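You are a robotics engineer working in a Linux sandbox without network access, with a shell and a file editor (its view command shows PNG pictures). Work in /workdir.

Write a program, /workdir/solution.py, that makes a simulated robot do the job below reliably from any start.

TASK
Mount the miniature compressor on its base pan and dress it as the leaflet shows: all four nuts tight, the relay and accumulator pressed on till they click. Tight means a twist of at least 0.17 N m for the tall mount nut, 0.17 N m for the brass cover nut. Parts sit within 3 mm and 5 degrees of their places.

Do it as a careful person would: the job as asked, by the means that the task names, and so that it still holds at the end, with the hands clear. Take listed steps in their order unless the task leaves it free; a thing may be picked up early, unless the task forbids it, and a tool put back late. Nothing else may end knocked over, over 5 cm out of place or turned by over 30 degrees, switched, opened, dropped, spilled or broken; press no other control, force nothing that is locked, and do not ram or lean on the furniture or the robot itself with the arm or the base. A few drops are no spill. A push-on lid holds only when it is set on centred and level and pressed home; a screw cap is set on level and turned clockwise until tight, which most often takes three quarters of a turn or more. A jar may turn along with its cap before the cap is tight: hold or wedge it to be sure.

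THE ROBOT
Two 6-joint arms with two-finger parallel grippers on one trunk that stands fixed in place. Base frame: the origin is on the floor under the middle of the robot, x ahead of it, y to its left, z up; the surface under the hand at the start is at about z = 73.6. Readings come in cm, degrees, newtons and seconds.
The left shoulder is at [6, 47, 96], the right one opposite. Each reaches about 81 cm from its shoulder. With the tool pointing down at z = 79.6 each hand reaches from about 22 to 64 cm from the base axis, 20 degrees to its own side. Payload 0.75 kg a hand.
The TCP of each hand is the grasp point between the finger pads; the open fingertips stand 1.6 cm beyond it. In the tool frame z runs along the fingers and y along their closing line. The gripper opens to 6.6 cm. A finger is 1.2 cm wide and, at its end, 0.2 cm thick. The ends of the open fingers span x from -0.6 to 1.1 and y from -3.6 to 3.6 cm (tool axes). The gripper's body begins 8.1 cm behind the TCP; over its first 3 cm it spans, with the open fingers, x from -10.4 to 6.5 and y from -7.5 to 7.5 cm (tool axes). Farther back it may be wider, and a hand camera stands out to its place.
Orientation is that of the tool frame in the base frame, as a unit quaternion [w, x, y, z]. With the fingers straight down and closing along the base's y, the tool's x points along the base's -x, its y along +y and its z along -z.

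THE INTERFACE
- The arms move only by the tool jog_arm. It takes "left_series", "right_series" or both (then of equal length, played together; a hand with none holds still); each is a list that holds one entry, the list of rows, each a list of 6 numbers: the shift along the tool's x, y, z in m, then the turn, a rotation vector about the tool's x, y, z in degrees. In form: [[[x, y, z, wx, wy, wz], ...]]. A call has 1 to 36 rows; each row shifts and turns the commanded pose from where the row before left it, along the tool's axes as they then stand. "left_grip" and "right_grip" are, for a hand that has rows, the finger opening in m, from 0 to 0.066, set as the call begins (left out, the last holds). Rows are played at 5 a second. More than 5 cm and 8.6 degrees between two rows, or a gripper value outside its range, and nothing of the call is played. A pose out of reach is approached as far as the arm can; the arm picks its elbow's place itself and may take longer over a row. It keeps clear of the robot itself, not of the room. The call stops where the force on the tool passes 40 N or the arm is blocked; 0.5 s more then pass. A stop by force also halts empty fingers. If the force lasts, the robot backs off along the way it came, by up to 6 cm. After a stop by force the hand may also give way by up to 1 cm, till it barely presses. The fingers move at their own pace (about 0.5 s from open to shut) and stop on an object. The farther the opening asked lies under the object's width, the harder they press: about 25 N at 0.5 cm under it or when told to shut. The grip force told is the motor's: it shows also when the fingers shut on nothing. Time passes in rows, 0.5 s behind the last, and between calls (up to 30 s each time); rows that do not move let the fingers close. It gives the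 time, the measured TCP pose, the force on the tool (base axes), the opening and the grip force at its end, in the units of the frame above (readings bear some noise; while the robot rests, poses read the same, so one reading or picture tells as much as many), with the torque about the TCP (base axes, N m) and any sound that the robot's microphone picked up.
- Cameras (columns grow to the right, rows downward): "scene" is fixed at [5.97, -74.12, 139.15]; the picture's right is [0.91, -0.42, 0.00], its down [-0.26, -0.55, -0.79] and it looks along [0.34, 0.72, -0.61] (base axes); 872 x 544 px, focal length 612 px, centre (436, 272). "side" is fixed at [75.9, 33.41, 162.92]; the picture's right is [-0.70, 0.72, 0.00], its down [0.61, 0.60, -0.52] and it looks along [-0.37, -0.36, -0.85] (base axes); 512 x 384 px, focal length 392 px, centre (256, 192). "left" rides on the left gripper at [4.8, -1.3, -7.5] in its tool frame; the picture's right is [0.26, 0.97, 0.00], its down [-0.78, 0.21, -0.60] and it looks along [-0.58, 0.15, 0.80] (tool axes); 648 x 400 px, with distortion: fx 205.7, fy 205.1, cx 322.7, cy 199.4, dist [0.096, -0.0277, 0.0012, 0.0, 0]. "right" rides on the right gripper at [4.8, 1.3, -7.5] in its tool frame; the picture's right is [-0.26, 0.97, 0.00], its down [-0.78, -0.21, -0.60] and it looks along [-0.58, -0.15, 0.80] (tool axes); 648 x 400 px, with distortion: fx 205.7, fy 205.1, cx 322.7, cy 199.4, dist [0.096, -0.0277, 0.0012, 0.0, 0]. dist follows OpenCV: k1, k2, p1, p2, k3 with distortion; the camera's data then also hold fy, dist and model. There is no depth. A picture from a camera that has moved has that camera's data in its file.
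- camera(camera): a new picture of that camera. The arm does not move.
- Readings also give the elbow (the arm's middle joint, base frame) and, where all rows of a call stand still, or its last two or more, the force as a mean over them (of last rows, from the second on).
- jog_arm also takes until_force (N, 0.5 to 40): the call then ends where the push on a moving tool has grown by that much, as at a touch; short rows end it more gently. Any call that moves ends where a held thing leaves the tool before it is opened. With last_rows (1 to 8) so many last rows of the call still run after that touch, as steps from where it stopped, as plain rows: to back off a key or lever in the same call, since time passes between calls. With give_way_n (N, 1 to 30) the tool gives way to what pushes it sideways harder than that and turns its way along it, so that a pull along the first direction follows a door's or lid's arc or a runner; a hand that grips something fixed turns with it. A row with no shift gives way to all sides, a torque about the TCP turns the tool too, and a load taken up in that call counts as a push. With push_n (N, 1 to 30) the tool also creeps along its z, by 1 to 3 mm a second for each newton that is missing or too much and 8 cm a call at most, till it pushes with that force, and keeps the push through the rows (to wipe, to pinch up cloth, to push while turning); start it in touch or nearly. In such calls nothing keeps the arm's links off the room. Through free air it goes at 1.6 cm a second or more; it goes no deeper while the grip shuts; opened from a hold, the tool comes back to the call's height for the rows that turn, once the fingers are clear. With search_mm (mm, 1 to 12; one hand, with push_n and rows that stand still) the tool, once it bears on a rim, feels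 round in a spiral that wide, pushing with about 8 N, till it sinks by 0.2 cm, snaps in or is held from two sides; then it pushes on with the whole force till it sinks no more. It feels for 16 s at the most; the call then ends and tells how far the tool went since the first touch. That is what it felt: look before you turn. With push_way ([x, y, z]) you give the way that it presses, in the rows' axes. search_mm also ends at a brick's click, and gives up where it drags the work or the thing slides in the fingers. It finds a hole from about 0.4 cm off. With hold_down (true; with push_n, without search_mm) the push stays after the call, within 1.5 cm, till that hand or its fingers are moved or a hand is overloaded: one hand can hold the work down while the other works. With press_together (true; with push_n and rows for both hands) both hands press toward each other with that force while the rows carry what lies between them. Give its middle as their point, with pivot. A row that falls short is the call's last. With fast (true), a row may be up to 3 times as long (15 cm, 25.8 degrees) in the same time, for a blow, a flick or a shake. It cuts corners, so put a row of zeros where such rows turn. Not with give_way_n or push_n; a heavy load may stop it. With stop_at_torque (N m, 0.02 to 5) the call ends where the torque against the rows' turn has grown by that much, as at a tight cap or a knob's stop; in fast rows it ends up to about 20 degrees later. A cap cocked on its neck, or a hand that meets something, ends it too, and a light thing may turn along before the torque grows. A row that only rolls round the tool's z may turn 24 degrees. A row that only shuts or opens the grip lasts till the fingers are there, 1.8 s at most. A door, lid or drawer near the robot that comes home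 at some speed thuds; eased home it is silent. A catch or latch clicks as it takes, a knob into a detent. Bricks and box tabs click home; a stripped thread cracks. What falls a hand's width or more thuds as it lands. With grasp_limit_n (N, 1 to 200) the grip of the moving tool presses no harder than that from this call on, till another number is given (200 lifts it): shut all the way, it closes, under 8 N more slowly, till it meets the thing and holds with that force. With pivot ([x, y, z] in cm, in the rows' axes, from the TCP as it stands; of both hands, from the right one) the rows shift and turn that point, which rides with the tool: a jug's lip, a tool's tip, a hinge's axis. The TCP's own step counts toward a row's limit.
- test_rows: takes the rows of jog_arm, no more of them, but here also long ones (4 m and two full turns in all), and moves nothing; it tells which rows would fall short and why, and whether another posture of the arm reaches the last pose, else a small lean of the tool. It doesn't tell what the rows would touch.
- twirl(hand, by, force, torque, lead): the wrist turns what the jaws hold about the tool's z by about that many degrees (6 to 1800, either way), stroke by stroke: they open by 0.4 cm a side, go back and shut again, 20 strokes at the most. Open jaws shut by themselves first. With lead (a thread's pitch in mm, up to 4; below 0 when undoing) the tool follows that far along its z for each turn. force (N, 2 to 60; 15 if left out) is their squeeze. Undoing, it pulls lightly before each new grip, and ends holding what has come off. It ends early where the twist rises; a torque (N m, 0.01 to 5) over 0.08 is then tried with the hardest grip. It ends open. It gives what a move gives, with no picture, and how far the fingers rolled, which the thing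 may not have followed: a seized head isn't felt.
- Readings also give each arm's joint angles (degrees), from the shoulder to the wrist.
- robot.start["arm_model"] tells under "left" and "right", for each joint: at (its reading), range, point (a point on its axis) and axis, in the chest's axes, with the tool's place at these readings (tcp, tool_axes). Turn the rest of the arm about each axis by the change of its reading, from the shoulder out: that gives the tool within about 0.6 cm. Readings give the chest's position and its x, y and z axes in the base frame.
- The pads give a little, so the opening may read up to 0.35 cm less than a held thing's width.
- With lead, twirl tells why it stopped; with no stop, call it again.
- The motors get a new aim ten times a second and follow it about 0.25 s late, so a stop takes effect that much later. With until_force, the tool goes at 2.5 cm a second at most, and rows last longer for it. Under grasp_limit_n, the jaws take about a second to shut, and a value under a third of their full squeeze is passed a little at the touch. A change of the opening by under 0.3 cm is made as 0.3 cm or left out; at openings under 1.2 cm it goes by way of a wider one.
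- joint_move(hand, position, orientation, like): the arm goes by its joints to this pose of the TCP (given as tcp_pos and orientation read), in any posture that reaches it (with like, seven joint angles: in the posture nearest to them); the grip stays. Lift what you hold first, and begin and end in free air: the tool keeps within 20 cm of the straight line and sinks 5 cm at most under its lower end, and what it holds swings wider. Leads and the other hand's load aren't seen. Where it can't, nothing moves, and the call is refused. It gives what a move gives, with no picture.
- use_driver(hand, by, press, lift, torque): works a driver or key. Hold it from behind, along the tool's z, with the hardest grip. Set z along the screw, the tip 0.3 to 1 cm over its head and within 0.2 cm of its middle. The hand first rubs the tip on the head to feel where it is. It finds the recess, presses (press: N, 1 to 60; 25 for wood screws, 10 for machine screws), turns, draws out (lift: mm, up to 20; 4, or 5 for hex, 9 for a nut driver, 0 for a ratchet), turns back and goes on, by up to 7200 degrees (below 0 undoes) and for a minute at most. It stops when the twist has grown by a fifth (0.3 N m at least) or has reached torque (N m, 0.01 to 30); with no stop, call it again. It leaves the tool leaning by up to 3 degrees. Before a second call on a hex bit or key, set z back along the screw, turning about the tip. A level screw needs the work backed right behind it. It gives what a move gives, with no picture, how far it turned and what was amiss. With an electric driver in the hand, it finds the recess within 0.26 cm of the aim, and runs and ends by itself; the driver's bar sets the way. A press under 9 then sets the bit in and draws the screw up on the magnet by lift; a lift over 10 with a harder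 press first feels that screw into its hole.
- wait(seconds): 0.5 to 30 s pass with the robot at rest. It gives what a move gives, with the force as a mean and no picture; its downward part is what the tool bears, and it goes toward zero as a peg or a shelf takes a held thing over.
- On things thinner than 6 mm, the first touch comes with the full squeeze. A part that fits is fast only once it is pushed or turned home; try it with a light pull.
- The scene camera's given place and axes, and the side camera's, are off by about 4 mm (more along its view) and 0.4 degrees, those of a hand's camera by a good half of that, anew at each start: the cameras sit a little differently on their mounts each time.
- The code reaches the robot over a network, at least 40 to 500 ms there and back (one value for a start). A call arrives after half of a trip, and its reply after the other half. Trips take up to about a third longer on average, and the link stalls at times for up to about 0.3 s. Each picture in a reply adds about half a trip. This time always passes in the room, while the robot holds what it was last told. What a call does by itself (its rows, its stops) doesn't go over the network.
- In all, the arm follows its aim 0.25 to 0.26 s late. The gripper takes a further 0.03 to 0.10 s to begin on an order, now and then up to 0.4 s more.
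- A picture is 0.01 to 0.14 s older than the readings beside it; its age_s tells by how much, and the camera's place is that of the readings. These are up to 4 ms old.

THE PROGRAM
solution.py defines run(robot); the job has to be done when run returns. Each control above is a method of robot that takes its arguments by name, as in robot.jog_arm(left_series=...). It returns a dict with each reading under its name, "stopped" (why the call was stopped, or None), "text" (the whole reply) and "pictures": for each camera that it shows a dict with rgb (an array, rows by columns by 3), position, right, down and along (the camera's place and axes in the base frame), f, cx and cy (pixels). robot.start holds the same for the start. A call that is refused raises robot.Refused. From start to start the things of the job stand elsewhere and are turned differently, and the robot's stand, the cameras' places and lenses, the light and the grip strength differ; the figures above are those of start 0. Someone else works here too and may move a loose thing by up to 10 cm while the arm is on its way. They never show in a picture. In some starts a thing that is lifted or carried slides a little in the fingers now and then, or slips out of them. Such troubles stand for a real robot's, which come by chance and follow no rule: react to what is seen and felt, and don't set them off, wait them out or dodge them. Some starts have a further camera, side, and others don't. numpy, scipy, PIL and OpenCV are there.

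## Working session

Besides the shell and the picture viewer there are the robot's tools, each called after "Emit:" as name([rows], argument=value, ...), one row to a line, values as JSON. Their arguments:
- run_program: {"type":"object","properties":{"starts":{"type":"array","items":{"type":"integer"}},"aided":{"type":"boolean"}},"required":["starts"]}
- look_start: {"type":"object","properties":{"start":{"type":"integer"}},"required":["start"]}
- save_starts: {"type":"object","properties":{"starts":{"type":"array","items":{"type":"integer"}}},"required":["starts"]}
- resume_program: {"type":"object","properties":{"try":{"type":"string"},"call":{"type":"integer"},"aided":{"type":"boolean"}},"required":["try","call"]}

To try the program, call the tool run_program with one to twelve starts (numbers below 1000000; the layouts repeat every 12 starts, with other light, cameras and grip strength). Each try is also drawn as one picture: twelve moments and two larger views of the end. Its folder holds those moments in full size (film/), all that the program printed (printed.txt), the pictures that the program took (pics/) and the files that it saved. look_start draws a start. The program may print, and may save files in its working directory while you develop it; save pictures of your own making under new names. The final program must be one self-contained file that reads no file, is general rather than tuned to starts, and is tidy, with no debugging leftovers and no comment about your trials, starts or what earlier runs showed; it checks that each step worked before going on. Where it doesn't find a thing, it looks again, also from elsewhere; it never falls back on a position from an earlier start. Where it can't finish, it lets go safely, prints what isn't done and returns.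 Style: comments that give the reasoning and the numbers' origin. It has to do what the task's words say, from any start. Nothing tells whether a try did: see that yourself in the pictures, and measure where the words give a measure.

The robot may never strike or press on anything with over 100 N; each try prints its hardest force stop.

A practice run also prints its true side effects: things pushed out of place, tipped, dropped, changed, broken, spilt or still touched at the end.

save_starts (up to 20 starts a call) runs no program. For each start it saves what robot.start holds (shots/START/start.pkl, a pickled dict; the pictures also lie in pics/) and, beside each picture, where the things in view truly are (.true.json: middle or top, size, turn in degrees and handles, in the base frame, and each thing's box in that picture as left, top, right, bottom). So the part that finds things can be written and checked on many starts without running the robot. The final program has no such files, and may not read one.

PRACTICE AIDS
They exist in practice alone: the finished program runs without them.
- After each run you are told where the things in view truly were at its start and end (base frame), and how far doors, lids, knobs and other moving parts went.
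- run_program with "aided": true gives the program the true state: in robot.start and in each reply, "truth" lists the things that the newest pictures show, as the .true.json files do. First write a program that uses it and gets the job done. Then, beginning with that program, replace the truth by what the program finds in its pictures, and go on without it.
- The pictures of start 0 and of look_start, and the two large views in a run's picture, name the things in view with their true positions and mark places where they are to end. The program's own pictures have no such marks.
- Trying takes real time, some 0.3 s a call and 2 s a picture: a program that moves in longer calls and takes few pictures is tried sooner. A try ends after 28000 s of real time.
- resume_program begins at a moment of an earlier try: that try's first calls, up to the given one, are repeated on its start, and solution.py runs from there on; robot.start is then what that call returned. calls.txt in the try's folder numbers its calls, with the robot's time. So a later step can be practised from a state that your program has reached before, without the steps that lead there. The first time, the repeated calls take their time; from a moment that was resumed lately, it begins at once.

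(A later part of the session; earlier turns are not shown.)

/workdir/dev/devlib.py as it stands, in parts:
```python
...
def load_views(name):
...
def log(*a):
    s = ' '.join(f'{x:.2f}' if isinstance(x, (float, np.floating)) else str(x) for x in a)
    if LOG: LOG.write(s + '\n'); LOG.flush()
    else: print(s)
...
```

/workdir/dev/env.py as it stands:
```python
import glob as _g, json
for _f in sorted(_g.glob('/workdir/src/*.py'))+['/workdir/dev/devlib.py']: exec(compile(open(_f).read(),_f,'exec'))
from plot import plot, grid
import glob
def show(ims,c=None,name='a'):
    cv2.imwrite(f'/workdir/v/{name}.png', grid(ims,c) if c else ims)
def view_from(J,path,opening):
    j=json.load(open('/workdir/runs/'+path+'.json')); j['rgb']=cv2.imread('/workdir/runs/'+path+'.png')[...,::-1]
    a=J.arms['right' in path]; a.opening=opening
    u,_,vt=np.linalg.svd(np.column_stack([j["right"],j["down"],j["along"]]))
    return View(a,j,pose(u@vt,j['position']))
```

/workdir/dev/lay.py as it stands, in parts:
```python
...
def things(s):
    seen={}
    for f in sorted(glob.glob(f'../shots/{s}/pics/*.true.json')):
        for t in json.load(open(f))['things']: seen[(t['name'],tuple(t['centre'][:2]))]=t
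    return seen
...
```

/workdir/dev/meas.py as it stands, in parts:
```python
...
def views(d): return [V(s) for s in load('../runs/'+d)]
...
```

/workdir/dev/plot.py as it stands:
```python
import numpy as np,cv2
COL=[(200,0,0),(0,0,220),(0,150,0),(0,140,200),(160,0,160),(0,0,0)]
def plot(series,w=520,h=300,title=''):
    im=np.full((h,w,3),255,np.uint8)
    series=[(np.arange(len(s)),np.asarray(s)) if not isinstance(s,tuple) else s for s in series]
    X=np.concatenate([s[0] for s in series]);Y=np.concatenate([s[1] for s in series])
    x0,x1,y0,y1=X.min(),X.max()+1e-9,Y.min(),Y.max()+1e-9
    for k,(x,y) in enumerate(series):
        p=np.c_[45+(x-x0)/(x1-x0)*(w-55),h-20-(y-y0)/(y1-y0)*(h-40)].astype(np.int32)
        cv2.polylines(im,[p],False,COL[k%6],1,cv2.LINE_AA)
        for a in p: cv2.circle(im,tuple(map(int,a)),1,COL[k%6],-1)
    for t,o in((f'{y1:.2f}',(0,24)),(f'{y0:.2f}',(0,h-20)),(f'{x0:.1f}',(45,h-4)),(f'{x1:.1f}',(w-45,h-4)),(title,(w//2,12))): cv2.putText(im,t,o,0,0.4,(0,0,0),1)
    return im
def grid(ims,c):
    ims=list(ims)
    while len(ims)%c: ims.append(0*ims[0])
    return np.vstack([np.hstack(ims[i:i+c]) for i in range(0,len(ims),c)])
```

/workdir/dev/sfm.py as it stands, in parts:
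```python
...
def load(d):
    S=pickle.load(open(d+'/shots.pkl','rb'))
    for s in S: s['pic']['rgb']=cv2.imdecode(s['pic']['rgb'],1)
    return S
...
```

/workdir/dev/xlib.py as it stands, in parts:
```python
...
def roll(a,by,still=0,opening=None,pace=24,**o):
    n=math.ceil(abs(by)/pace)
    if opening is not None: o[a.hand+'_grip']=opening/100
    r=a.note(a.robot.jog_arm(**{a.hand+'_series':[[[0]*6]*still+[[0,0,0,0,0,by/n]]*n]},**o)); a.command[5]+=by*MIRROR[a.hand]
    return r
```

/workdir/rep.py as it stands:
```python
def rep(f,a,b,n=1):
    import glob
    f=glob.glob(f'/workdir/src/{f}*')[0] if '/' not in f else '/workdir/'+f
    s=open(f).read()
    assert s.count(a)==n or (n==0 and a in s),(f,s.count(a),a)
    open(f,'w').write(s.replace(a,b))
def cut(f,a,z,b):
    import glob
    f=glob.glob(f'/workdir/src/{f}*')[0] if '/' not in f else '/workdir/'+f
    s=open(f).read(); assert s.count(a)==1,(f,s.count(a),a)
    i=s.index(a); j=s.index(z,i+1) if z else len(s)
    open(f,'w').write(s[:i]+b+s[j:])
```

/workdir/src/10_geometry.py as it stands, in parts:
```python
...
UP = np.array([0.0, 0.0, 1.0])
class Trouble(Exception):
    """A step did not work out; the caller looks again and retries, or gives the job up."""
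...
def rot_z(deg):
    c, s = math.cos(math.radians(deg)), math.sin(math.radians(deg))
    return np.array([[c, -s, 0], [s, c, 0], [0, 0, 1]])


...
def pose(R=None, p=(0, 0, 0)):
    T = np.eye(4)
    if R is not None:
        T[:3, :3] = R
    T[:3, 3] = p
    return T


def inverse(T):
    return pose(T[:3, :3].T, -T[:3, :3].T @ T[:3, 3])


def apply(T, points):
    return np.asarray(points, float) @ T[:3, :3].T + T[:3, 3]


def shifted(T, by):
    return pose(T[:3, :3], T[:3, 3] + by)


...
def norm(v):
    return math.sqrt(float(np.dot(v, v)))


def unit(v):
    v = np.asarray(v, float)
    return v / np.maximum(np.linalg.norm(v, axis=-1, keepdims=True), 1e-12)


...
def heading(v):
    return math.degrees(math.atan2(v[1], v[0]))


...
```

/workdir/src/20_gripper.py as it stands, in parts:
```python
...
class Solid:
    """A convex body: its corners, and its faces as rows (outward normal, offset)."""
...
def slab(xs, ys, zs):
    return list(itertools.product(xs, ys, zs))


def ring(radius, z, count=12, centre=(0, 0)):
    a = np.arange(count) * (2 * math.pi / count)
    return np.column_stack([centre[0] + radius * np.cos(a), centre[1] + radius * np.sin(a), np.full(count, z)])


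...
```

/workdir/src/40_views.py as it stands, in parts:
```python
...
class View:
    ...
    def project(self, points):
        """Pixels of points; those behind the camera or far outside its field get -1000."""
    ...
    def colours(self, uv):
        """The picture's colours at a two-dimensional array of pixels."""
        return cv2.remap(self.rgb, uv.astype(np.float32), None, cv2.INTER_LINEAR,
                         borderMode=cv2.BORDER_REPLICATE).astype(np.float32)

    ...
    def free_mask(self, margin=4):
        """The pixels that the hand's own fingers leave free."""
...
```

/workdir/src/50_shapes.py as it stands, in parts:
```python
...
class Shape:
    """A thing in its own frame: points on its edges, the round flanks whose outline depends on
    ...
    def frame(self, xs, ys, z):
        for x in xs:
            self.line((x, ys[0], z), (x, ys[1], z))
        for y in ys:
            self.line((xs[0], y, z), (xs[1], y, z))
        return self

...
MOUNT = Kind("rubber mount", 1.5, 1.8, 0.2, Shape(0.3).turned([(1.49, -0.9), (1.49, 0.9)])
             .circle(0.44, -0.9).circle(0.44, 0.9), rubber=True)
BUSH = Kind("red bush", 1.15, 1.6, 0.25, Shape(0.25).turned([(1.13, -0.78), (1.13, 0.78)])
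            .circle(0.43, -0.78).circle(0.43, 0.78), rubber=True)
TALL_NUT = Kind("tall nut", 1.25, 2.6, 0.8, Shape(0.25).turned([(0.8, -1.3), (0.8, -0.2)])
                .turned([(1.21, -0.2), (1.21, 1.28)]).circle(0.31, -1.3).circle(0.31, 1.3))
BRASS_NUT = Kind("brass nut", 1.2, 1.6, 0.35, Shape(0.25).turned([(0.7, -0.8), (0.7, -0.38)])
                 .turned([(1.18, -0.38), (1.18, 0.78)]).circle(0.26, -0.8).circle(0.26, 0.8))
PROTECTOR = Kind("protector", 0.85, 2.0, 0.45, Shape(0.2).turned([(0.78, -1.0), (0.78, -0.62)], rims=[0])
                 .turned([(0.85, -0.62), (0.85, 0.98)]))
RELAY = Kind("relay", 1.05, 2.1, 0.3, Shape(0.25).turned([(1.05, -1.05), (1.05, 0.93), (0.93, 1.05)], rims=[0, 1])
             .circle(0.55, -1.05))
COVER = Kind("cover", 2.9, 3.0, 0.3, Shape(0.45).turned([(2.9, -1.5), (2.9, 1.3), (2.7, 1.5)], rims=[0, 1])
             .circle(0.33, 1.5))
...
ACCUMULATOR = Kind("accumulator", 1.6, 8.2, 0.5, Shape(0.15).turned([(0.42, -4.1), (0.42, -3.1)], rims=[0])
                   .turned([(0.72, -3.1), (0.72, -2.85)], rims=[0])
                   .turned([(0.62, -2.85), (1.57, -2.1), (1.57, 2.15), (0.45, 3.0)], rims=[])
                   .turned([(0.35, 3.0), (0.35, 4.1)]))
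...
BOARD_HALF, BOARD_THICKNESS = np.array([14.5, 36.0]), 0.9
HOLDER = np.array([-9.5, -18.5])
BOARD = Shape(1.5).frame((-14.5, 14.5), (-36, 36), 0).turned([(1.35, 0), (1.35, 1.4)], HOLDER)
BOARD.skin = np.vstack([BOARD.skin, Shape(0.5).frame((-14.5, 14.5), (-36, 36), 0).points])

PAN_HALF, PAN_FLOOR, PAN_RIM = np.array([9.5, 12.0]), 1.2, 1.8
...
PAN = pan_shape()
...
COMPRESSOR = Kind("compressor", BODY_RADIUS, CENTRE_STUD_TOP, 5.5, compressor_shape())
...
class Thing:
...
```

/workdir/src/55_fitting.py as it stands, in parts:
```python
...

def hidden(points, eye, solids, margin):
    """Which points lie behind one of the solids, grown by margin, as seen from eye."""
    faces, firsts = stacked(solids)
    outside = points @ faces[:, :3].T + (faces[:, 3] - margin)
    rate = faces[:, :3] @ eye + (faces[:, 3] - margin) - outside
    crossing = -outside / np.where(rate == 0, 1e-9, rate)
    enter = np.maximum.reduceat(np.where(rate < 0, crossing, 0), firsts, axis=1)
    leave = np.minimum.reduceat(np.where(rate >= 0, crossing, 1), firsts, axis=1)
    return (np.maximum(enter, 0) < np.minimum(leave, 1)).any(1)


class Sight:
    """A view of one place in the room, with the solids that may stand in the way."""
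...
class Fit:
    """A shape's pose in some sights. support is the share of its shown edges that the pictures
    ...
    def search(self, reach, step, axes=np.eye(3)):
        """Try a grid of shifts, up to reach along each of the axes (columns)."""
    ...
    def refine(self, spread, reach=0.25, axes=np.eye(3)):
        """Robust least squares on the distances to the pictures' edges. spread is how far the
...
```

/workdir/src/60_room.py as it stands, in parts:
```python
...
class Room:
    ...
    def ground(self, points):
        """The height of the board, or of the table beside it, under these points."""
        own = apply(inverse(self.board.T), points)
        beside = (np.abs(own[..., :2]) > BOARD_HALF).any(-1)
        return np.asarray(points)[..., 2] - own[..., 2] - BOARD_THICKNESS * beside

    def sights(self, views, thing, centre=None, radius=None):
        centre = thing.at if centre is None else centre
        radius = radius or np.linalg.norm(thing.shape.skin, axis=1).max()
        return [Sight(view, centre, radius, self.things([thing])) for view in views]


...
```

View /workdir/v/a.png

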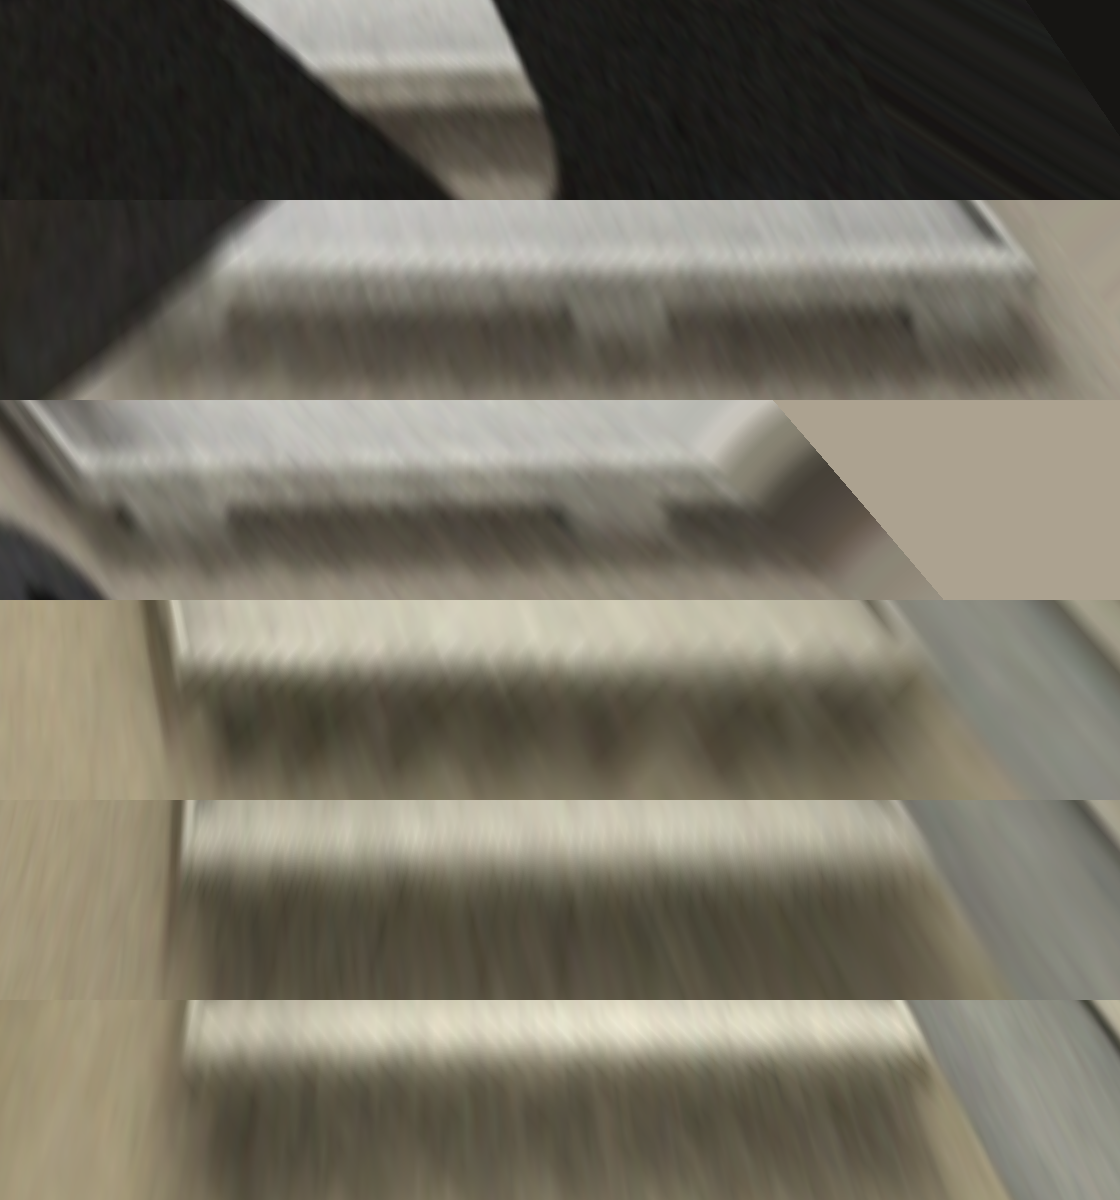

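```bash
cd /workdir && cat > src/65_finding.py <<'E'
# ---------------------------------------------------------------------------------------------
# Finding the kit in calibrated views.
# ---------------------------------------------------------------------------------------------

def plane_grid(T, half_x, half_y, step):
    """Points in the xy plane of T, as an array with x along its rows and y along its columns."""
    x, y = np.meshgrid(np.arange(-half_x, half_x + step / 2, step), np.arange(-half_y, half_y + step / 2, step))
    return apply(T, np.dstack([x, y, 0 * x]))


def seen_colours(view, points):
    """The colours that a view has at a grid of points; NaN where it does not show them."""
    uv = view.project(points).astype(np.float32)
    shown = cv2.remap(view.free_mask(), uv, None, cv2.INTER_NEAREST)
    return np.where(shown[..., None], view.colours(uv), np.float32("nan"))


def middle_layer(layers):
    """The median over the layers that are not NaN."""
    layers = np.sort(layers, axis=0)
    return np.take_along_axis(layers, (~np.isnan(layers)).sum(0, keepdims=True) // 2, axis=0)[0]


def find_rectangles(views, T, half_area, half, yaws):
    """The likeliest poses of a rectangle in the xy plane of T. The median of all views laid on
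    that plane is a picture from straight above, in which whatever stands up fades."""
    step = 0.4
    points = plane_grid(T, *half_area, step)
    picture = np.log(middle_layer([seen_colours(view, points) for view in views]) + 10)
    size, sides = picture.shape[1::-1], np.round(half / step).astype(int)
    found = []
    for yaw in yaws:
        turn = cv2.getRotationMatrix2D((size[0] / 2, size[1] / 2), yaw, 1)
        turned = cv2.warpAffine(picture, turn, size, borderValue=[math.nan] * 3)
        score = 0
        for axis, along in ((1, 0), (0, 1)):
            slope = ndimage.uniform_filter1d(np.nan_to_num(np.gradient(turned, axis=axis)), 9, axis=along)
            edge = np.linalg.norm(slope, axis=2)
            edge = ndimage.uniform_filter1d(edge / (edge + 0.06), 2 * sides[axis], axis=along, mode="constant")
            for side in (-1, 1):
                score += np.sqrt(ndimage.shift(edge, side * sides[along] * np.eye(2)[axis], order=0) + 1e-3)
        row, column = np.unravel_index(score.argmax(), score.shape)
        middle = cv2.invertAffineTransform(turn) @ [column, row, 1] * step - half_area
        found.append((score.max(), T @ pose(rot_z(yaw), [*middle, 0])))
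    return [option[1] for option in sorted(found, key=lambda option: -option[0])]


def find_board(views, spots):
    """The kit board. Most spots below the hands lie on the table or on the kit, which gives its
    height roughly."""
    heights = spots[(spots[:, 2] > 55) & (spots[:, 2] < 90), 2]
    height = heights[(np.abs(heights - heights[:, None]) < 1.2).sum(0).argmax()]
    sights = [Sight(view, None, None, []) for view in views]
    fits = [Fit(BOARD, T, sights).search((0.8, 0.8, 2.0), 0.4).refine([1, 1, 1, 0.5, 0.5, 2], 0.5)
            for T in find_rectangles(views, pose(None, [52, 0, height]), (44, 66), BOARD_HALF, np.arange(-36, 36.1, 1.5))[:3]]
    fit = max(fits, key=lambda fit: fit.support).refine([1, 1, 1, 0.5, 0.5, 2], 0.25)
    log("board", height, fit.T[:3, 3], heading(fit.T[:3, 0]), fit.T[:3, 2] * 57, [round(f.support, 2) for f in fits])
    if fit.support < 0.4:
        raise Trouble("the kit board was not found")
    return Thing(BOARD, fit.T)


def find_pan(room, views):
    """The base pan, by its rim; the studs then tell which way round it lies."""
    fits = []
    for T in find_rectangles(views, room.board.T @ pose(None, PAN_RIM * UP), (28, 40), PAN_HALF, range(-90, 90, 3))[:3]:
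        for yaw in (0, 180):
            pan = Thing(PAN, T @ pose(rot_z(yaw), -PAN_RIM * UP))
            fits.append(Fit(PAN, pan.T, room.sights(views, pan)).refine(SLIDING, 0.4).refine(SLIDING, 0.2))
    fit = max(fits, key=lambda fit: fit.support)
    log("pan", apply(inverse(room.board.T), fit.T[:3, 3]), heading(fit.T[:3, 0]), [round(f.support, 2) for f in fits])
    if fit.support < 0.35:
        raise Trouble("the base pan was not found")
    return Thing(PAN, fit.T)


E
python3 - <<'E'
from rep import *
rep('55','def hidden(points','''SLIDING = [0.5, 0.5, 0.03, 0.05, 0.05, 2]    # a fit's spread for a thing that lies flat on the board


def hidden(points''')
E
cd dev; cat > t9.py <<'E'
from env import *
for s in range(12):
    arms,V,D=load_views(f'../runs/009_start{s}/views.pkl'); t=time.process_time()
    R=Room(); R.board=find_board(V,D['spots']); R.pan=find_pan(R,V); print(s,time.process_time()-t)
    pickle.dump((R.board.T,R.pan.T),open(f'bp{s}.pkl','wb'))
    if s<2:
        G=plane_grid(R.board.T,14,35,0.5); G[abs(apply(inverse(R.board.T),G)[...,1])<17]=1e4
        print(np.array([np.nanmedian(seen_colours(v,G).reshape(-1,3),0) for v in V]).T.round())
E
python3 t9.py 2>&1 | sed 's/np.float64//g'
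```

```text
board 75.75 [ 44.62 -11.06  74.3 ] 2.14 [-0.55 -0.19 57.  ] [(0.48), (0.27), (0.47)]
pan [ 3.99  8.48 -0.05] 2.06 [(0.45), (0.32), (0.61), (0.35), (0.61), (0.33)]
0 2.2271780549999995
[[208. 202. 210. 203. 202. 200. 175. 188. 211. 187. 152. 165. 151. 181. 164. 107. 171. 185. 172. 154.]
 [184. 178. 187. 179. 179. 176. 155. 165. 187. 165. 149. 155. 150. 166. 154.  95. 160. 173. 162. 145.]
 [156. 150. 156. 152. 151. 148. 134. 144. 158. 141. 143. 148. 142. 152. 139.  85. 141. 151. 154. 131.]]
board 76.19 [56.46 -1.79 74.8 ] 9.97 [ 0.05 -0.92 56.99] [(0.34), (0.44), (0.39)]
pan [ 4.24  1.42 -0.44] 10.59 [(0.63), (0.35), (0.61), (0.33), (0.55), (0.32)]
1 2.1715759940000003
[[183. 173. 167. 170. 187. 163. 168. 173. 189. 179. 191. 187. 177. 180. 188. 193. 190. 191. 183. 182.]
 [173. 163. 158. 161. 177. 154. 159. 164. 179. 170. 182. 177. 168. 171. 179. 183. 180. 181. 173. 172.]
 [150. 141. 136. 139. 153. 133. 137. 141. 154. 146. 156. 152. 143. 145. 152. 158. 155. 155. 148. 148.]]
board 76.50 [49.42 -4.11 73.69] 7.01 [-2.04  0.13 56.96] [(0.44), (0.26), (0.26)]
pan [ 8.08 -2.69 -0.2 ] 10.48 [(0.43), (0.34), (0.46), (0.29), (0.24), (0.27)]
2 2.2596098080000004
board 74.73 [52.61 -8.33 73.75] 6.75 [ 0.25 -0.32 57.  ] [(0.64), (0.64), (0.4)]
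pan [ 3.49  1.85 -0.07] 9.62 [(0.44), (0.29), (0.26), (0.28), (0.48), (0.32)]
3 2.2145869419999995
board 76.88 [ 48.36 -10.71  74.95] -13.74 [-0.52  0.7  56.99] [(0.28), (0.48), (0.48)]
pan [ 3.96 -2.88 -0.2 ] -13.43 [(0.6), (0.35), (0.42), (0.31), (0.6), (0.34)]
4 2.2409110210000005
board 76.73 [56.28 -7.41 75.71] 10.75 [-0.6  0.1 57. ] [(0.52), (0.41), (0.39)]
pan [ 3.94  7.55 -0.08] 10.63 [(0.42), (0.35), (0.68), (0.41), (0.47), (0.33)]
5 2.2721892530000005
board 75.17 [ 45.55 -16.68  73.94] -4.61 [ 0.08  0.   57.  ] [(0.3), (0.52), (0.44)]
pan [3.93 7.07 0.  ] -4.61 [(0.46), (0.4), (0.67), (0.39), (0.27), (0.29)]
6 2.2243649150000007
board 76.38 [ 44.84 -20.72  75.28] -14.62 [ 0.   -0.02 57.  ] [(0.54), (0.54), (0.24)]
pan [3.96 7.79 0.05] -14.61 [(0.45), (0.39), (0.43), (0.36), (0.67), (0.39)]
7 2.230529215999997
board 76.02 [ 31.04 -12.77  75.42] -0.32 [-0.19 -0.01 57.  ] [(0.28), (0.26), (0.28)]
Traceback (most recent call last):
  File "/workdir/dev/t9.py", line 4, in <module>
    R=Room(); R.board=find_board(V,D['spots']); R.pan=find_pan(R,V); print(s,time.process_time()-t)
                      ~~~~~~~~~~^^^^^^^^^^^^^^
  File "/workdir/src/65_finding.py", line 59, in find_board
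    raise Trouble("the kit board was not found")
env.Trouble: the kit board was not found
```

```bash
cd /workdir/dev; cat > t10.py <<'E'
from env import *
import lay
ims=[]
for s in range(12):
    arms,V,D=load_views(f'../runs/009_start{s}/views.pkl'); S=lay.things(s).values()
    z=[t['foot_top_z'][0]+(0.9 if 'board' in t['name'] else 0) for t in S if 'board' in t['name'] or 'base pan' in t['name']][0]
    sp=D['spots']; print(s,z,np.histogram(sp[:,2]-z,np.arange(-3,6.1,.5))[0])
    G=plane_grid(pose(rot_z(-90),[50,0,z]),65,36,0.25)[::-1]
    ims.append(np.nan_to_num(middle_layer([seen_colours(v,G) for v in V]))[...,::-1].astype(np.uint8))
show(ims,3)
E
python3 t10.py
```

```text
0 74.5 [ 0  0  0  3  5  3 12 17 22 22 11 10 16 11  6  3  4  1]
1 74.9 [ 0  1  2  4  9 11  7 12 12 11 13  2  3  5  1  3  1  6]
2 74.10000000000001 [ 0  0  1  4  2  9 17  5 16 21 19 12 13  4  5  7  4  3]
3 73.9 [ 0  0  1  3  5 11 17 11 27 16 12  8 16  6  4  4  2  6]
4 75.4 [ 1  0  2  0  7 14 11  7 20 11 12  9  8  3 10  2  3  4]
5 75.3 [ 0  0  0  3  0  7 12 14 15 11  7  8  7 14  3  5  3  3]
6 74.1 [ 1  0  1  6  6  7 16 23 14 20 20  9 10  3  3  5  1  3]
7 75.5 [ 0  0  1  6  5  8 12  9 19 12 10 11 12  7  5  4  3  2]
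8 74.4 [ 1  0  0  2  4 12 13 15 15 23 20 10  8 13  4  6  3  4]
9 75.7 [ 1  1  1  3  3  7 12  6 19 18 20 12  6  7  6  4  2  7]
10 75.9 [ 0  0  0  3  2  7 10 11 19 22  7  8  8 10  6  4  1  2]
11 74.5 [ 0  0  1  2  4  4 15 13 10 18  8  9 11  5  5  3  0  1]
```

View /workdir/v/a.png

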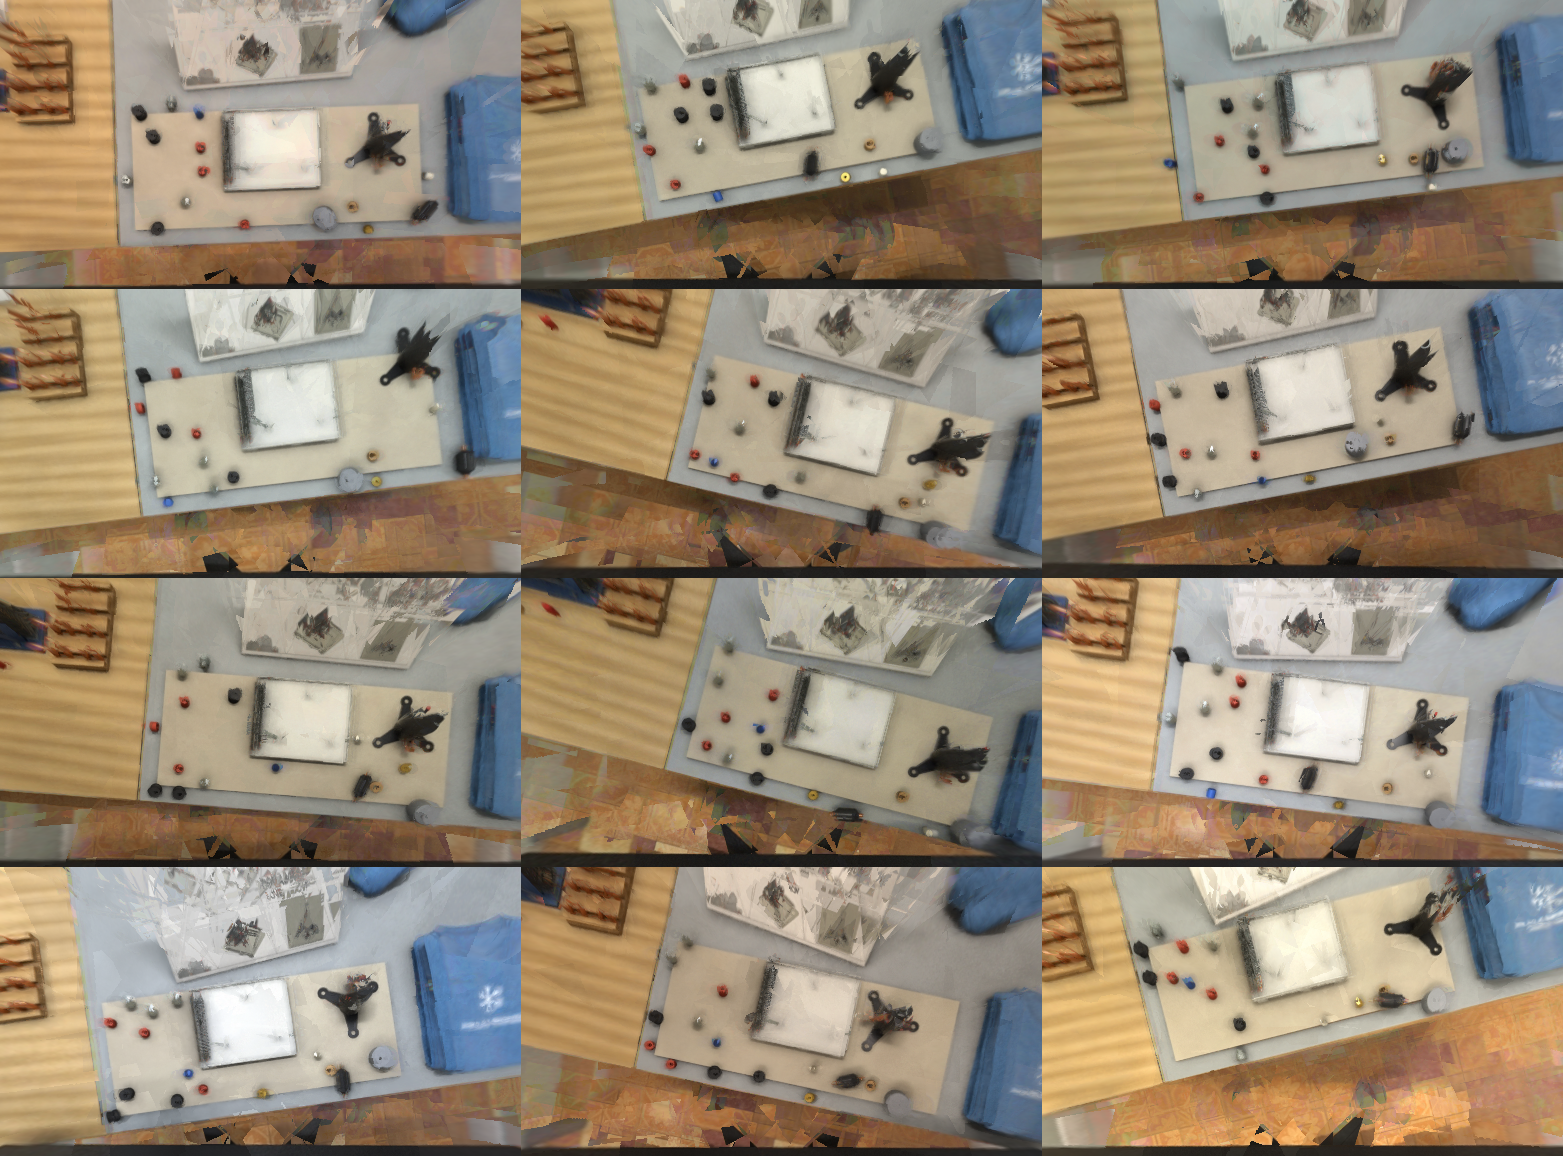

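```bash
cd /workdir && python3 - <<'E'
from rep import *
cut('65','def find_rectangles',None,'''def find_rectangle(views, T, half_area, half, yaws):
    """The pose, in the xy plane of T, of a rectangle that stands out in the same way on all its
    sides. The median of all views laid on that plane is a picture from straight above."""
    step = 0.4
    points = plane_grid(T, *half_area, step)
    picture = np.log(middle_layer([seen_colours(view, points) for view in views]) + 10)
    picture -= 0.7 * picture.mean(2, keepdims=True)    # shadows change brightness more than hue
    size, sides = picture.shape[1::-1], np.round(np.divide(half, step)).astype(int)
    found = []
    for yaw in yaws:
        turn = cv2.getRotationMatrix2D((size[0] / 2, size[1] / 2), yaw, 1)
        turned = cv2.warpAffine(picture, turn, size, borderValue=[math.nan] * 3)
        steps = []
        for axis, along in ((1, 0), (0, 1)):
            slope = cv2.GaussianBlur(np.nan_to_num(np.gradient(turned, axis=axis)), (0, 0), 1)
            slope /= np.linalg.norm(slope, axis=2, keepdims=True) + 0.03
            slope = ndimage.uniform_filter1d(slope, 2 * sides[axis], axis=along, mode="constant")
            steps += [side * np.roll(slope, side * sides[along], axis) for side in (-1, 1)]
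        agreeing = (np.array(steps) * unit(sum(steps))).sum(3)
        score = agreeing.mean(0) + agreeing.min(0)
        row, column = np.unravel_index(score.argmax(), score.shape)
        middle = cv2.invertAffineTransform(turn) @ [column, row, 1] * step - half_area
        found.append((score.max(), T @ pose(rot_z(yaw), [*middle, 0])))
    return max(found, key=lambda option: option[0])[1]


def find_board(views, spots):
    """The kit board. Most spots at table height lie on the kit, about 1.3 cm above the board."""
    heights = spots[(spots[:, 2] > 55) & (spots[:, 2] < 90), 2]
    height = heights[(np.abs(heights - heights[:, None]) < 1.5).sum(0).argmax()] - 1.3
    T = find_rectangle(views, pose(None, [52, 0, height]), (44, 66), BOARD_HALF, range(-35, 36))
    sights = [Sight(view, None, None, []) for view in views]
    fits = [Fit(BOARD, shifted(T, rise * UP), sights).search((1.2, 1.2, 0), 0.3).refine([1, 1, 1, 0.3, 0.3, 2], 0.5)
            .refine([1, 1, 1, 0.3, 0.3, 2], 0.25) for rise in (-1.2, -0.6, 0, 0.6, 1.2)]
    fit = max(fits, key=lambda fit: fit.support)
    log("board", height, fit.T[:3, 3], heading(fit.T[:3, 0]), fit.T[:3, 2] * 57, *[f.support for f in fits])
    if fit.support < 0.4:
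        raise Trouble("the kit board was not found")
    return Thing(BOARD, fit.T)


def find_pan(room, views):
    """The base pan, by the nearly square patch of bright floor that its coil leaves free."""
    T = find_rectangle(views, room.board.T @ pose(None, PAN_RIM * UP), (28, 40), (9.2, 10), range(-90, 90, 2))
    sights = [Sight(view, None, None, []) for view in views]
    fits = [Fit(PAN, T @ pose(rot_z(yaw + slant)) @ pose(None, [0, 1.5, -PAN_RIM]), sights).search((1.2, 1.2, 0), 0.3)
            .refine(SLIDING, 0.4).refine(SLIDING, 0.2) for yaw in (0, 90, 180, 270) for slant in (-1, 1)]
    fit = max(fits, key=lambda fit: fit.support)
    log("pan", apply(inverse(room.board.T), fit.T[:3, 3]), heading(fit.T[:3, 0]), *[f.support for f in fits])
    if fit.support < 0.4:
        raise Trouble("the base pan was not found")
    return Thing(PAN, fit.T)


''')
rep('50','''BOARD = Shape(1.5).frame((-14.5, 14.5), (-36, 36), 0).turned([(1.35, 0), (1.35, 1.4)], HOLDER)
''','''BOARD = Shape(1.5).frame((-14.5, 14.5), (-36, 36), 0).frame((-14.5, 14.5), (-36, 36), -BOARD_THICKNESS)
BOARD.turned([(1.35, 0), (1.35, 1.4)], HOLDER).solids.append(Solid(slab((-14.5, 14.5), (-36, 36), (-BOARD_THICKNESS, -0.25))))
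''')
E
cd dev; cat > t9.py <<'E'
from env import *
ims=[]
for s in range(12):
    arms,V,D=load_views(f'../runs/009_start{s}/views.pkl'); t=time.process_time()
    R=Room(); R.board=find_board(V,D['spots']); R.pan=find_pan(R,V); print(s,time.process_time()-t)
    pickle.dump((R.board.T,R.pan.T),open(f'bp{s}.pkl','wb'))
    G=plane_grid(R.board.T@pose(rot_z(-90),[-9.5,-18.5,1.4]),4,4,0.05)[::-1]
    ims.append(np.nan_to_num(middle_layer([seen_colours(v,G) for v in V]))[...,::-1].astype(np.uint8)); ims[-1][::20,::20]=255; ims[-1][80,76:85]=0
show(ims,6)
E
python3 t9.py 2>&1 | sed 's/np.float64//g'
```

```text
board 74.92 [44.42 -4.12 74.46] 2.11 [ 0.29 -0.02 57.  ] 0.61 0.61 0.61 0.61 0.43
pan [3.89 1.54 0.03] 2.10 0.63 0.63 0.24 0.24 0.30 0.30 0.29 0.29
0 4.3543973650000005
board 74.61 [56.86 -1.88 74.22] 10.62 [ 0.51 -0.17 57.  ] 0.56 0.56 0.56 0.55 0.44
pan [ 3.91  1.5  -0.04] 10.56 0.67 0.67 0.23 0.25 0.33 0.33 0.33 0.28
1 4.226819824000001
board 74.36 [54.48 -8.04 74.15] 7.01 [ 0.17 -0.16 57.  ] 0.63 0.63 0.63 0.52 0.52
pan [ 3.87  1.56 -0.03] 6.94 0.63 0.63 0.21 0.21 0.31 0.30 0.25 0.25
2 4.259237709000001
board 73.82 [52.63 -8.36 73.78] 6.75 [ 0.45 -0.34 57.  ] 0.62 0.62 0.62 0.62 0.53
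pan [3.86 1.6  0.  ] 6.63 0.64 0.64 0.23 0.23 0.33 0.33 0.29 0.28
3 4.398706839000001
board 75.33 [ 47.34 -15.05  75.28] -13.38 [ 0.43 -0.24 57.  ] 0.59 0.59 0.59 0.59 0.46
pan [3.87 1.54 0.  ] -13.44 0.64 0.64 0.24 0.24 0.32 0.30 0.26 0.26
4 4.387885767
board 75.36 [55.19 -1.48 75.68] 10.78 [-0.5   0.09 57.  ] 0.60 0.60 0.60 0.60 0.49
pan [ 3.9   1.51 -0.04] 10.66 0.68 0.68 0.24 0.26 0.34 0.35 0.32 0.28
5 4.394435425999998
board 74.17 [ 46.01 -11.2   74.  ] -4.56 [ 0.32 -0.21 57.  ] 0.67 0.67 0.67 0.67 0.64
pan [3.9  1.59 0.03] -4.60 0.68 0.68 0.25 0.28 0.33 0.33 0.30 0.31
6 4.484278172000003
board 76.27 [ 46.43 -14.71  75.32] -14.57 [ 0.24 -0.22 57.  ] 0.64 0.64 0.64 0.52 0.38
pan [3.93 1.58 0.06] -14.61 0.67 0.67 0.31 0.31 0.35 0.33 0.29 0.29
7 4.295187362
board 74.35 [46.47 -4.28 74.22] -7.26 [ 0.33 -0.11 57.  ] 0.67 0.67 0.67 0.66 0.56
pan [3.93 1.53 0.01] -7.24 0.66 0.66 0.26 0.26 0.31 0.31 0.29 0.28
8 4.262312868000002
board 75.97 [43.14  2.31 75.34] 8.25 [ 0.32  0.12 57.  ] 0.64 0.64 0.64 0.50 0.38
pan [3.93 1.46 0.07] 8.20 0.70 0.70 0.25 0.25 0.33 0.33 0.32 0.31
9 4.2329366900000025
board 75.91 [45.86 -6.43 75.89] -12.02 [ 0.04 -0.11 57.  ] 0.62 0.62 0.62 0.62 0.62
pan [3.92 1.51 0.03] -12.03 0.67 0.67 0.23 0.27 0.32 0.32 0.29 0.31
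10 4.233670658999998
board 74.66 [60.41  0.3  74.58] 14.10 [-0.34  0.05 57.  ] 0.62 0.62 0.62 0.62 0.62
pan [ 3.96  1.56 -0.03] 14.05 0.68 0.68 0.25 0.25 0.35 0.35 0.34 0.32
11 4.2217478529999966
```

View /workdir/v/a.png

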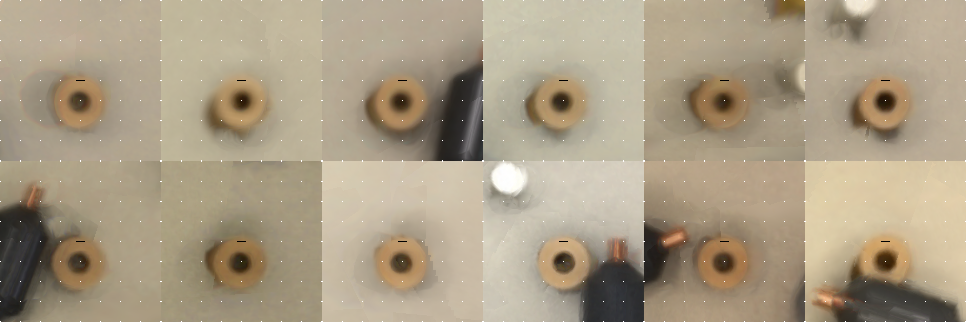

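```bash
cd /workdir && python3 - <<'E'
from rep import *
rep('50','[-9.5, -18.5]','[-10.55, -18.5]')
rep('50','[(1.35, 0), (1.35, 1.4)]','[(1.3, 0), (1.3, 1.4)]')
rep('65','rise in (-1.2, -0.6, 0, 0.6, 1.2)','rise in (-1.2, -0.3, 0.6)')
rep('65','rot_z(yaw + slant)','rot_z(yaw)')
rep('65',' for slant in (-1, 1)]',']')
rep('65','range(-90, 90, 2)','range(-90, 90, 3)')
rep('65','range(-35, 36)','np.arange(-36, 37, 1.5)')
E
cat >> src/65_finding.py <<'E'
def find_blobs(room, views):
    """(place, tint) of whatever differs from its surroundings on all sides, on and round the
    board, the clearest first. A tint is brightness, redness and blueness against the board's."""
    step, layers = 0.3, []
    points = plane_grid(room.board.T, *(BOARD_HALF + 15), step)
    bare = np.abs(room.ground(points) - points[..., 2]) < 0.1
    points[..., 2] = ndimage.gaussian_filter(room.ground(points), 3) + 1.1
    for view in views:
        layer = np.log(seen_colours(view, points) + 8)
        sample = layer[bare & ~np.isnan(layer[..., 0])]
        if len(sample) > 1500:
            layers.append(layer - np.percentile(sample, 60, axis=0).astype(np.float32))
    red, green, blue = cv2.split(cv2.GaussianBlur(np.nan_to_num(middle_layer(layers)), (0, 0), 0.7))
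    tints = np.dstack([(red + green + blue) / 3, red - green, blue - green])
    middles = cv2.medianBlur(tints, 5)
    found = []
    for radii in (range(3, 8), range(6, 14)):
        contrast = np.min([np.max([np.linalg.norm((np.roll(tints, np.round(r * way[:2]).astype(int), (0, 1)) - middles)
                                                  * np.float32([1, 2.5, 2.5]), axis=2) for r in radii], axis=0)
                           for way in ring(1, 0, 12)], axis=0)
        contrast = cv2.GaussianBlur(contrast, (0, 0), radii[0] / 2)
        peaks = np.argwhere((contrast == ndimage.maximum_filter(contrast, 7)) & (contrast > 0.04))
        found += [(contrast[i, j], points[i, j], middles[i, j]) for i, j in peaks]
    global DBG; DBG = tints, contrast
    blobs = []
    for _, place, tint in sorted(found, key=lambda blob: -blob[0]):
        if all(norm(place - other) > 1.2 for other, _ in blobs):
            blobs.append((place, tint))
    return blobs


E
python3 - <<'E'
from rep import *
cut('60','''        """The height of the board, or''','    def sights','''        """The height under these points of the pan's floor, the board or the table."""
        own = apply(inverse(self.board.T), points)
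        above = -BOARD_THICKNESS * (np.abs(own[..., :2]) > BOARD_HALF).any(-1)
        in_pan = (np.abs(apply(inverse(self.pan.T), points)[..., :2]) < PAN_HALF).all(-1)
        return np.asarray(points)[..., 2] - own[..., 2] + np.where(in_pan, PAN_FLOOR, above)

''')
E
cd dev; cat > tl.py <<'E'
from env import *
import lay,env
NAMES={'mount nut':TALL_NUT,'rubber mount':MOUNT,'bush':BUSH,'relay':RELAY,'brass':BRASS_NUT,'protector':PROTECTOR,'terminal':COVER,'miniature':COMPRESSOR,'accum':ACCUMULATOR}
def case(s):
    arms,V,D=load_views(f'../runs/009_start{s}/views.pkl')
    R=Room(); B,P=pickle.load(open(f'bp{s}.pkl','rb')); R.board=Thing(BOARD,B); R.pan=Thing(PAN,P)
    S=list(lay.things(s).values())
    b=[t for t in S if 'board' in t['name']]; p=[t for t in S if 'base pan' in t['name']]
    Rz=rot_z(heading(B[:3,0]))
    TB=pose(Rz,b[0]['centre'][:2]+[b[0]['foot_top_z'][0]+.9]) if b else pose(Rz,p[0]['centre'][:2]+[p[0]['foot_top_z'][0]])@pose(None,[-3.9,-1.5,0])
    T=[(k,apply(B@inverse(TB),t['handles'][0][:2]+[t['foot_top_z'][0]] if k is COMPRESSOR else t['centre']),t['tilt']) for t in S for n,k in NAMES.items() if n in t['name']]
    return arms,V,D['spots'],R,T
E
cat > t9.py <<'E'
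from tl import *
out=[]
for s in range(12):
    arms,V,sp,R,T=case(s); t=time.process_time(); B=find_blobs(R,V); P=np.array([b[0] for b in B]); print(s,len(T),len(B),round(time.process_time()-t,1),end=' | ')
    for k,p,tilt in T:
        d=np.linalg.norm((P-p)[:,:2],axis=1); i=d.argmin(); out.append((k.name,s,i,d[i],*B[i][1]))
print()
ser=[];ser2=[]
for k in NAMES.values():
    A=np.array([o[1:] for o in out if o[0]==k.name]); print(k.name,'rank',np.sort(A[:,1])[-4:],'d',np.sort(A[:,2])[-4:],'tint',A[:,3:].mean(0),A[:,3:].std(0),A[:,3:].min(0),A[:,3:].max(0))
E
python3 t9.py
```

```text
0 15 260 0.5 | 1 15 276 0.5 | 2 15 266 0.5 | 3 15 272 0.5 | 4 15 273 0.5 | 5 15 286 0.5 | 6 15 278 0.5 | 7 15 278 0.5 | 8 15 261 0.5 | 9 15 253 0.5 | 10 15 280 0.4 | 11 15 300 0.5 | 
tall nut rank [114. 115. 127. 132.] d [1.16 1.24 1.34 1.35] tint [-0.44 -0.05  0.02] [0.24 0.02 0.05] [-0.81 -0.09 -0.04] [ 0.12 -0.02  0.11]
rubber mount rank [ 9.  9.  9. 10.] d [0.5  0.51 0.51 0.61] tint [-1.19 -0.04  0.11] [0.16 0.01 0.01] [-1.57 -0.06  0.08] [-0.98 -0.03  0.13]
red bush rank [3. 3. 3. 4.] d [0.37 0.37 0.42 0.44] tint [-0.7   0.71 -0.09] [0.07 0.03 0.02] [-0.9   0.63 -0.14] [-0.6   0.79 -0.05]
relay rank [4. 4. 7. 7.] d [0.26 0.29 0.33 0.63] tint [-0.48 -0.35  0.57] [0.12 0.06 0.04] [-0.74 -0.45  0.51] [-0.32 -0.28  0.65]
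brass nut rank [ 6.  6.  8. 11.] d [0.26 0.26 0.27 0.3 ] tint [-0.41  0.1  -0.5 ] [0.22 0.06 0.12] [-0.65 -0.02 -0.65] [ 0.07  0.15 -0.24]
protector rank [142. 150. 152. 186.] d [0.89 1.08 1.16 1.26] tint [-0.07 -0.01  0.01] [0.19 0.01 0.03] [-0.36 -0.03 -0.04] [0.17 0.01 0.04]
cover rank [127. 162. 190. 211.] d [2.54 2.75 2.82 3.39] tint [-0.46 -0.06  0.12] [0.34 0.02 0.03] [-1.12 -0.08  0.04] [-0.1  -0.01  0.15]
compressor rank [ 92.  96.  97. 111.] d [2.98 3.12 3.14 3.69] tint [-0.99  0.03  0.01] [0.39 0.09 0.03] [-2.05 -0.05 -0.02] [-0.52  0.27  0.09]
accumulator rank [20. 21. 21. 21.] d [0.55 0.72 1.02 1.32] tint [-1.16 -0.05  0.12] [0.18 0.01 0.02] [-1.47 -0.07  0.09] [-0.9  -0.04  0.14]
```

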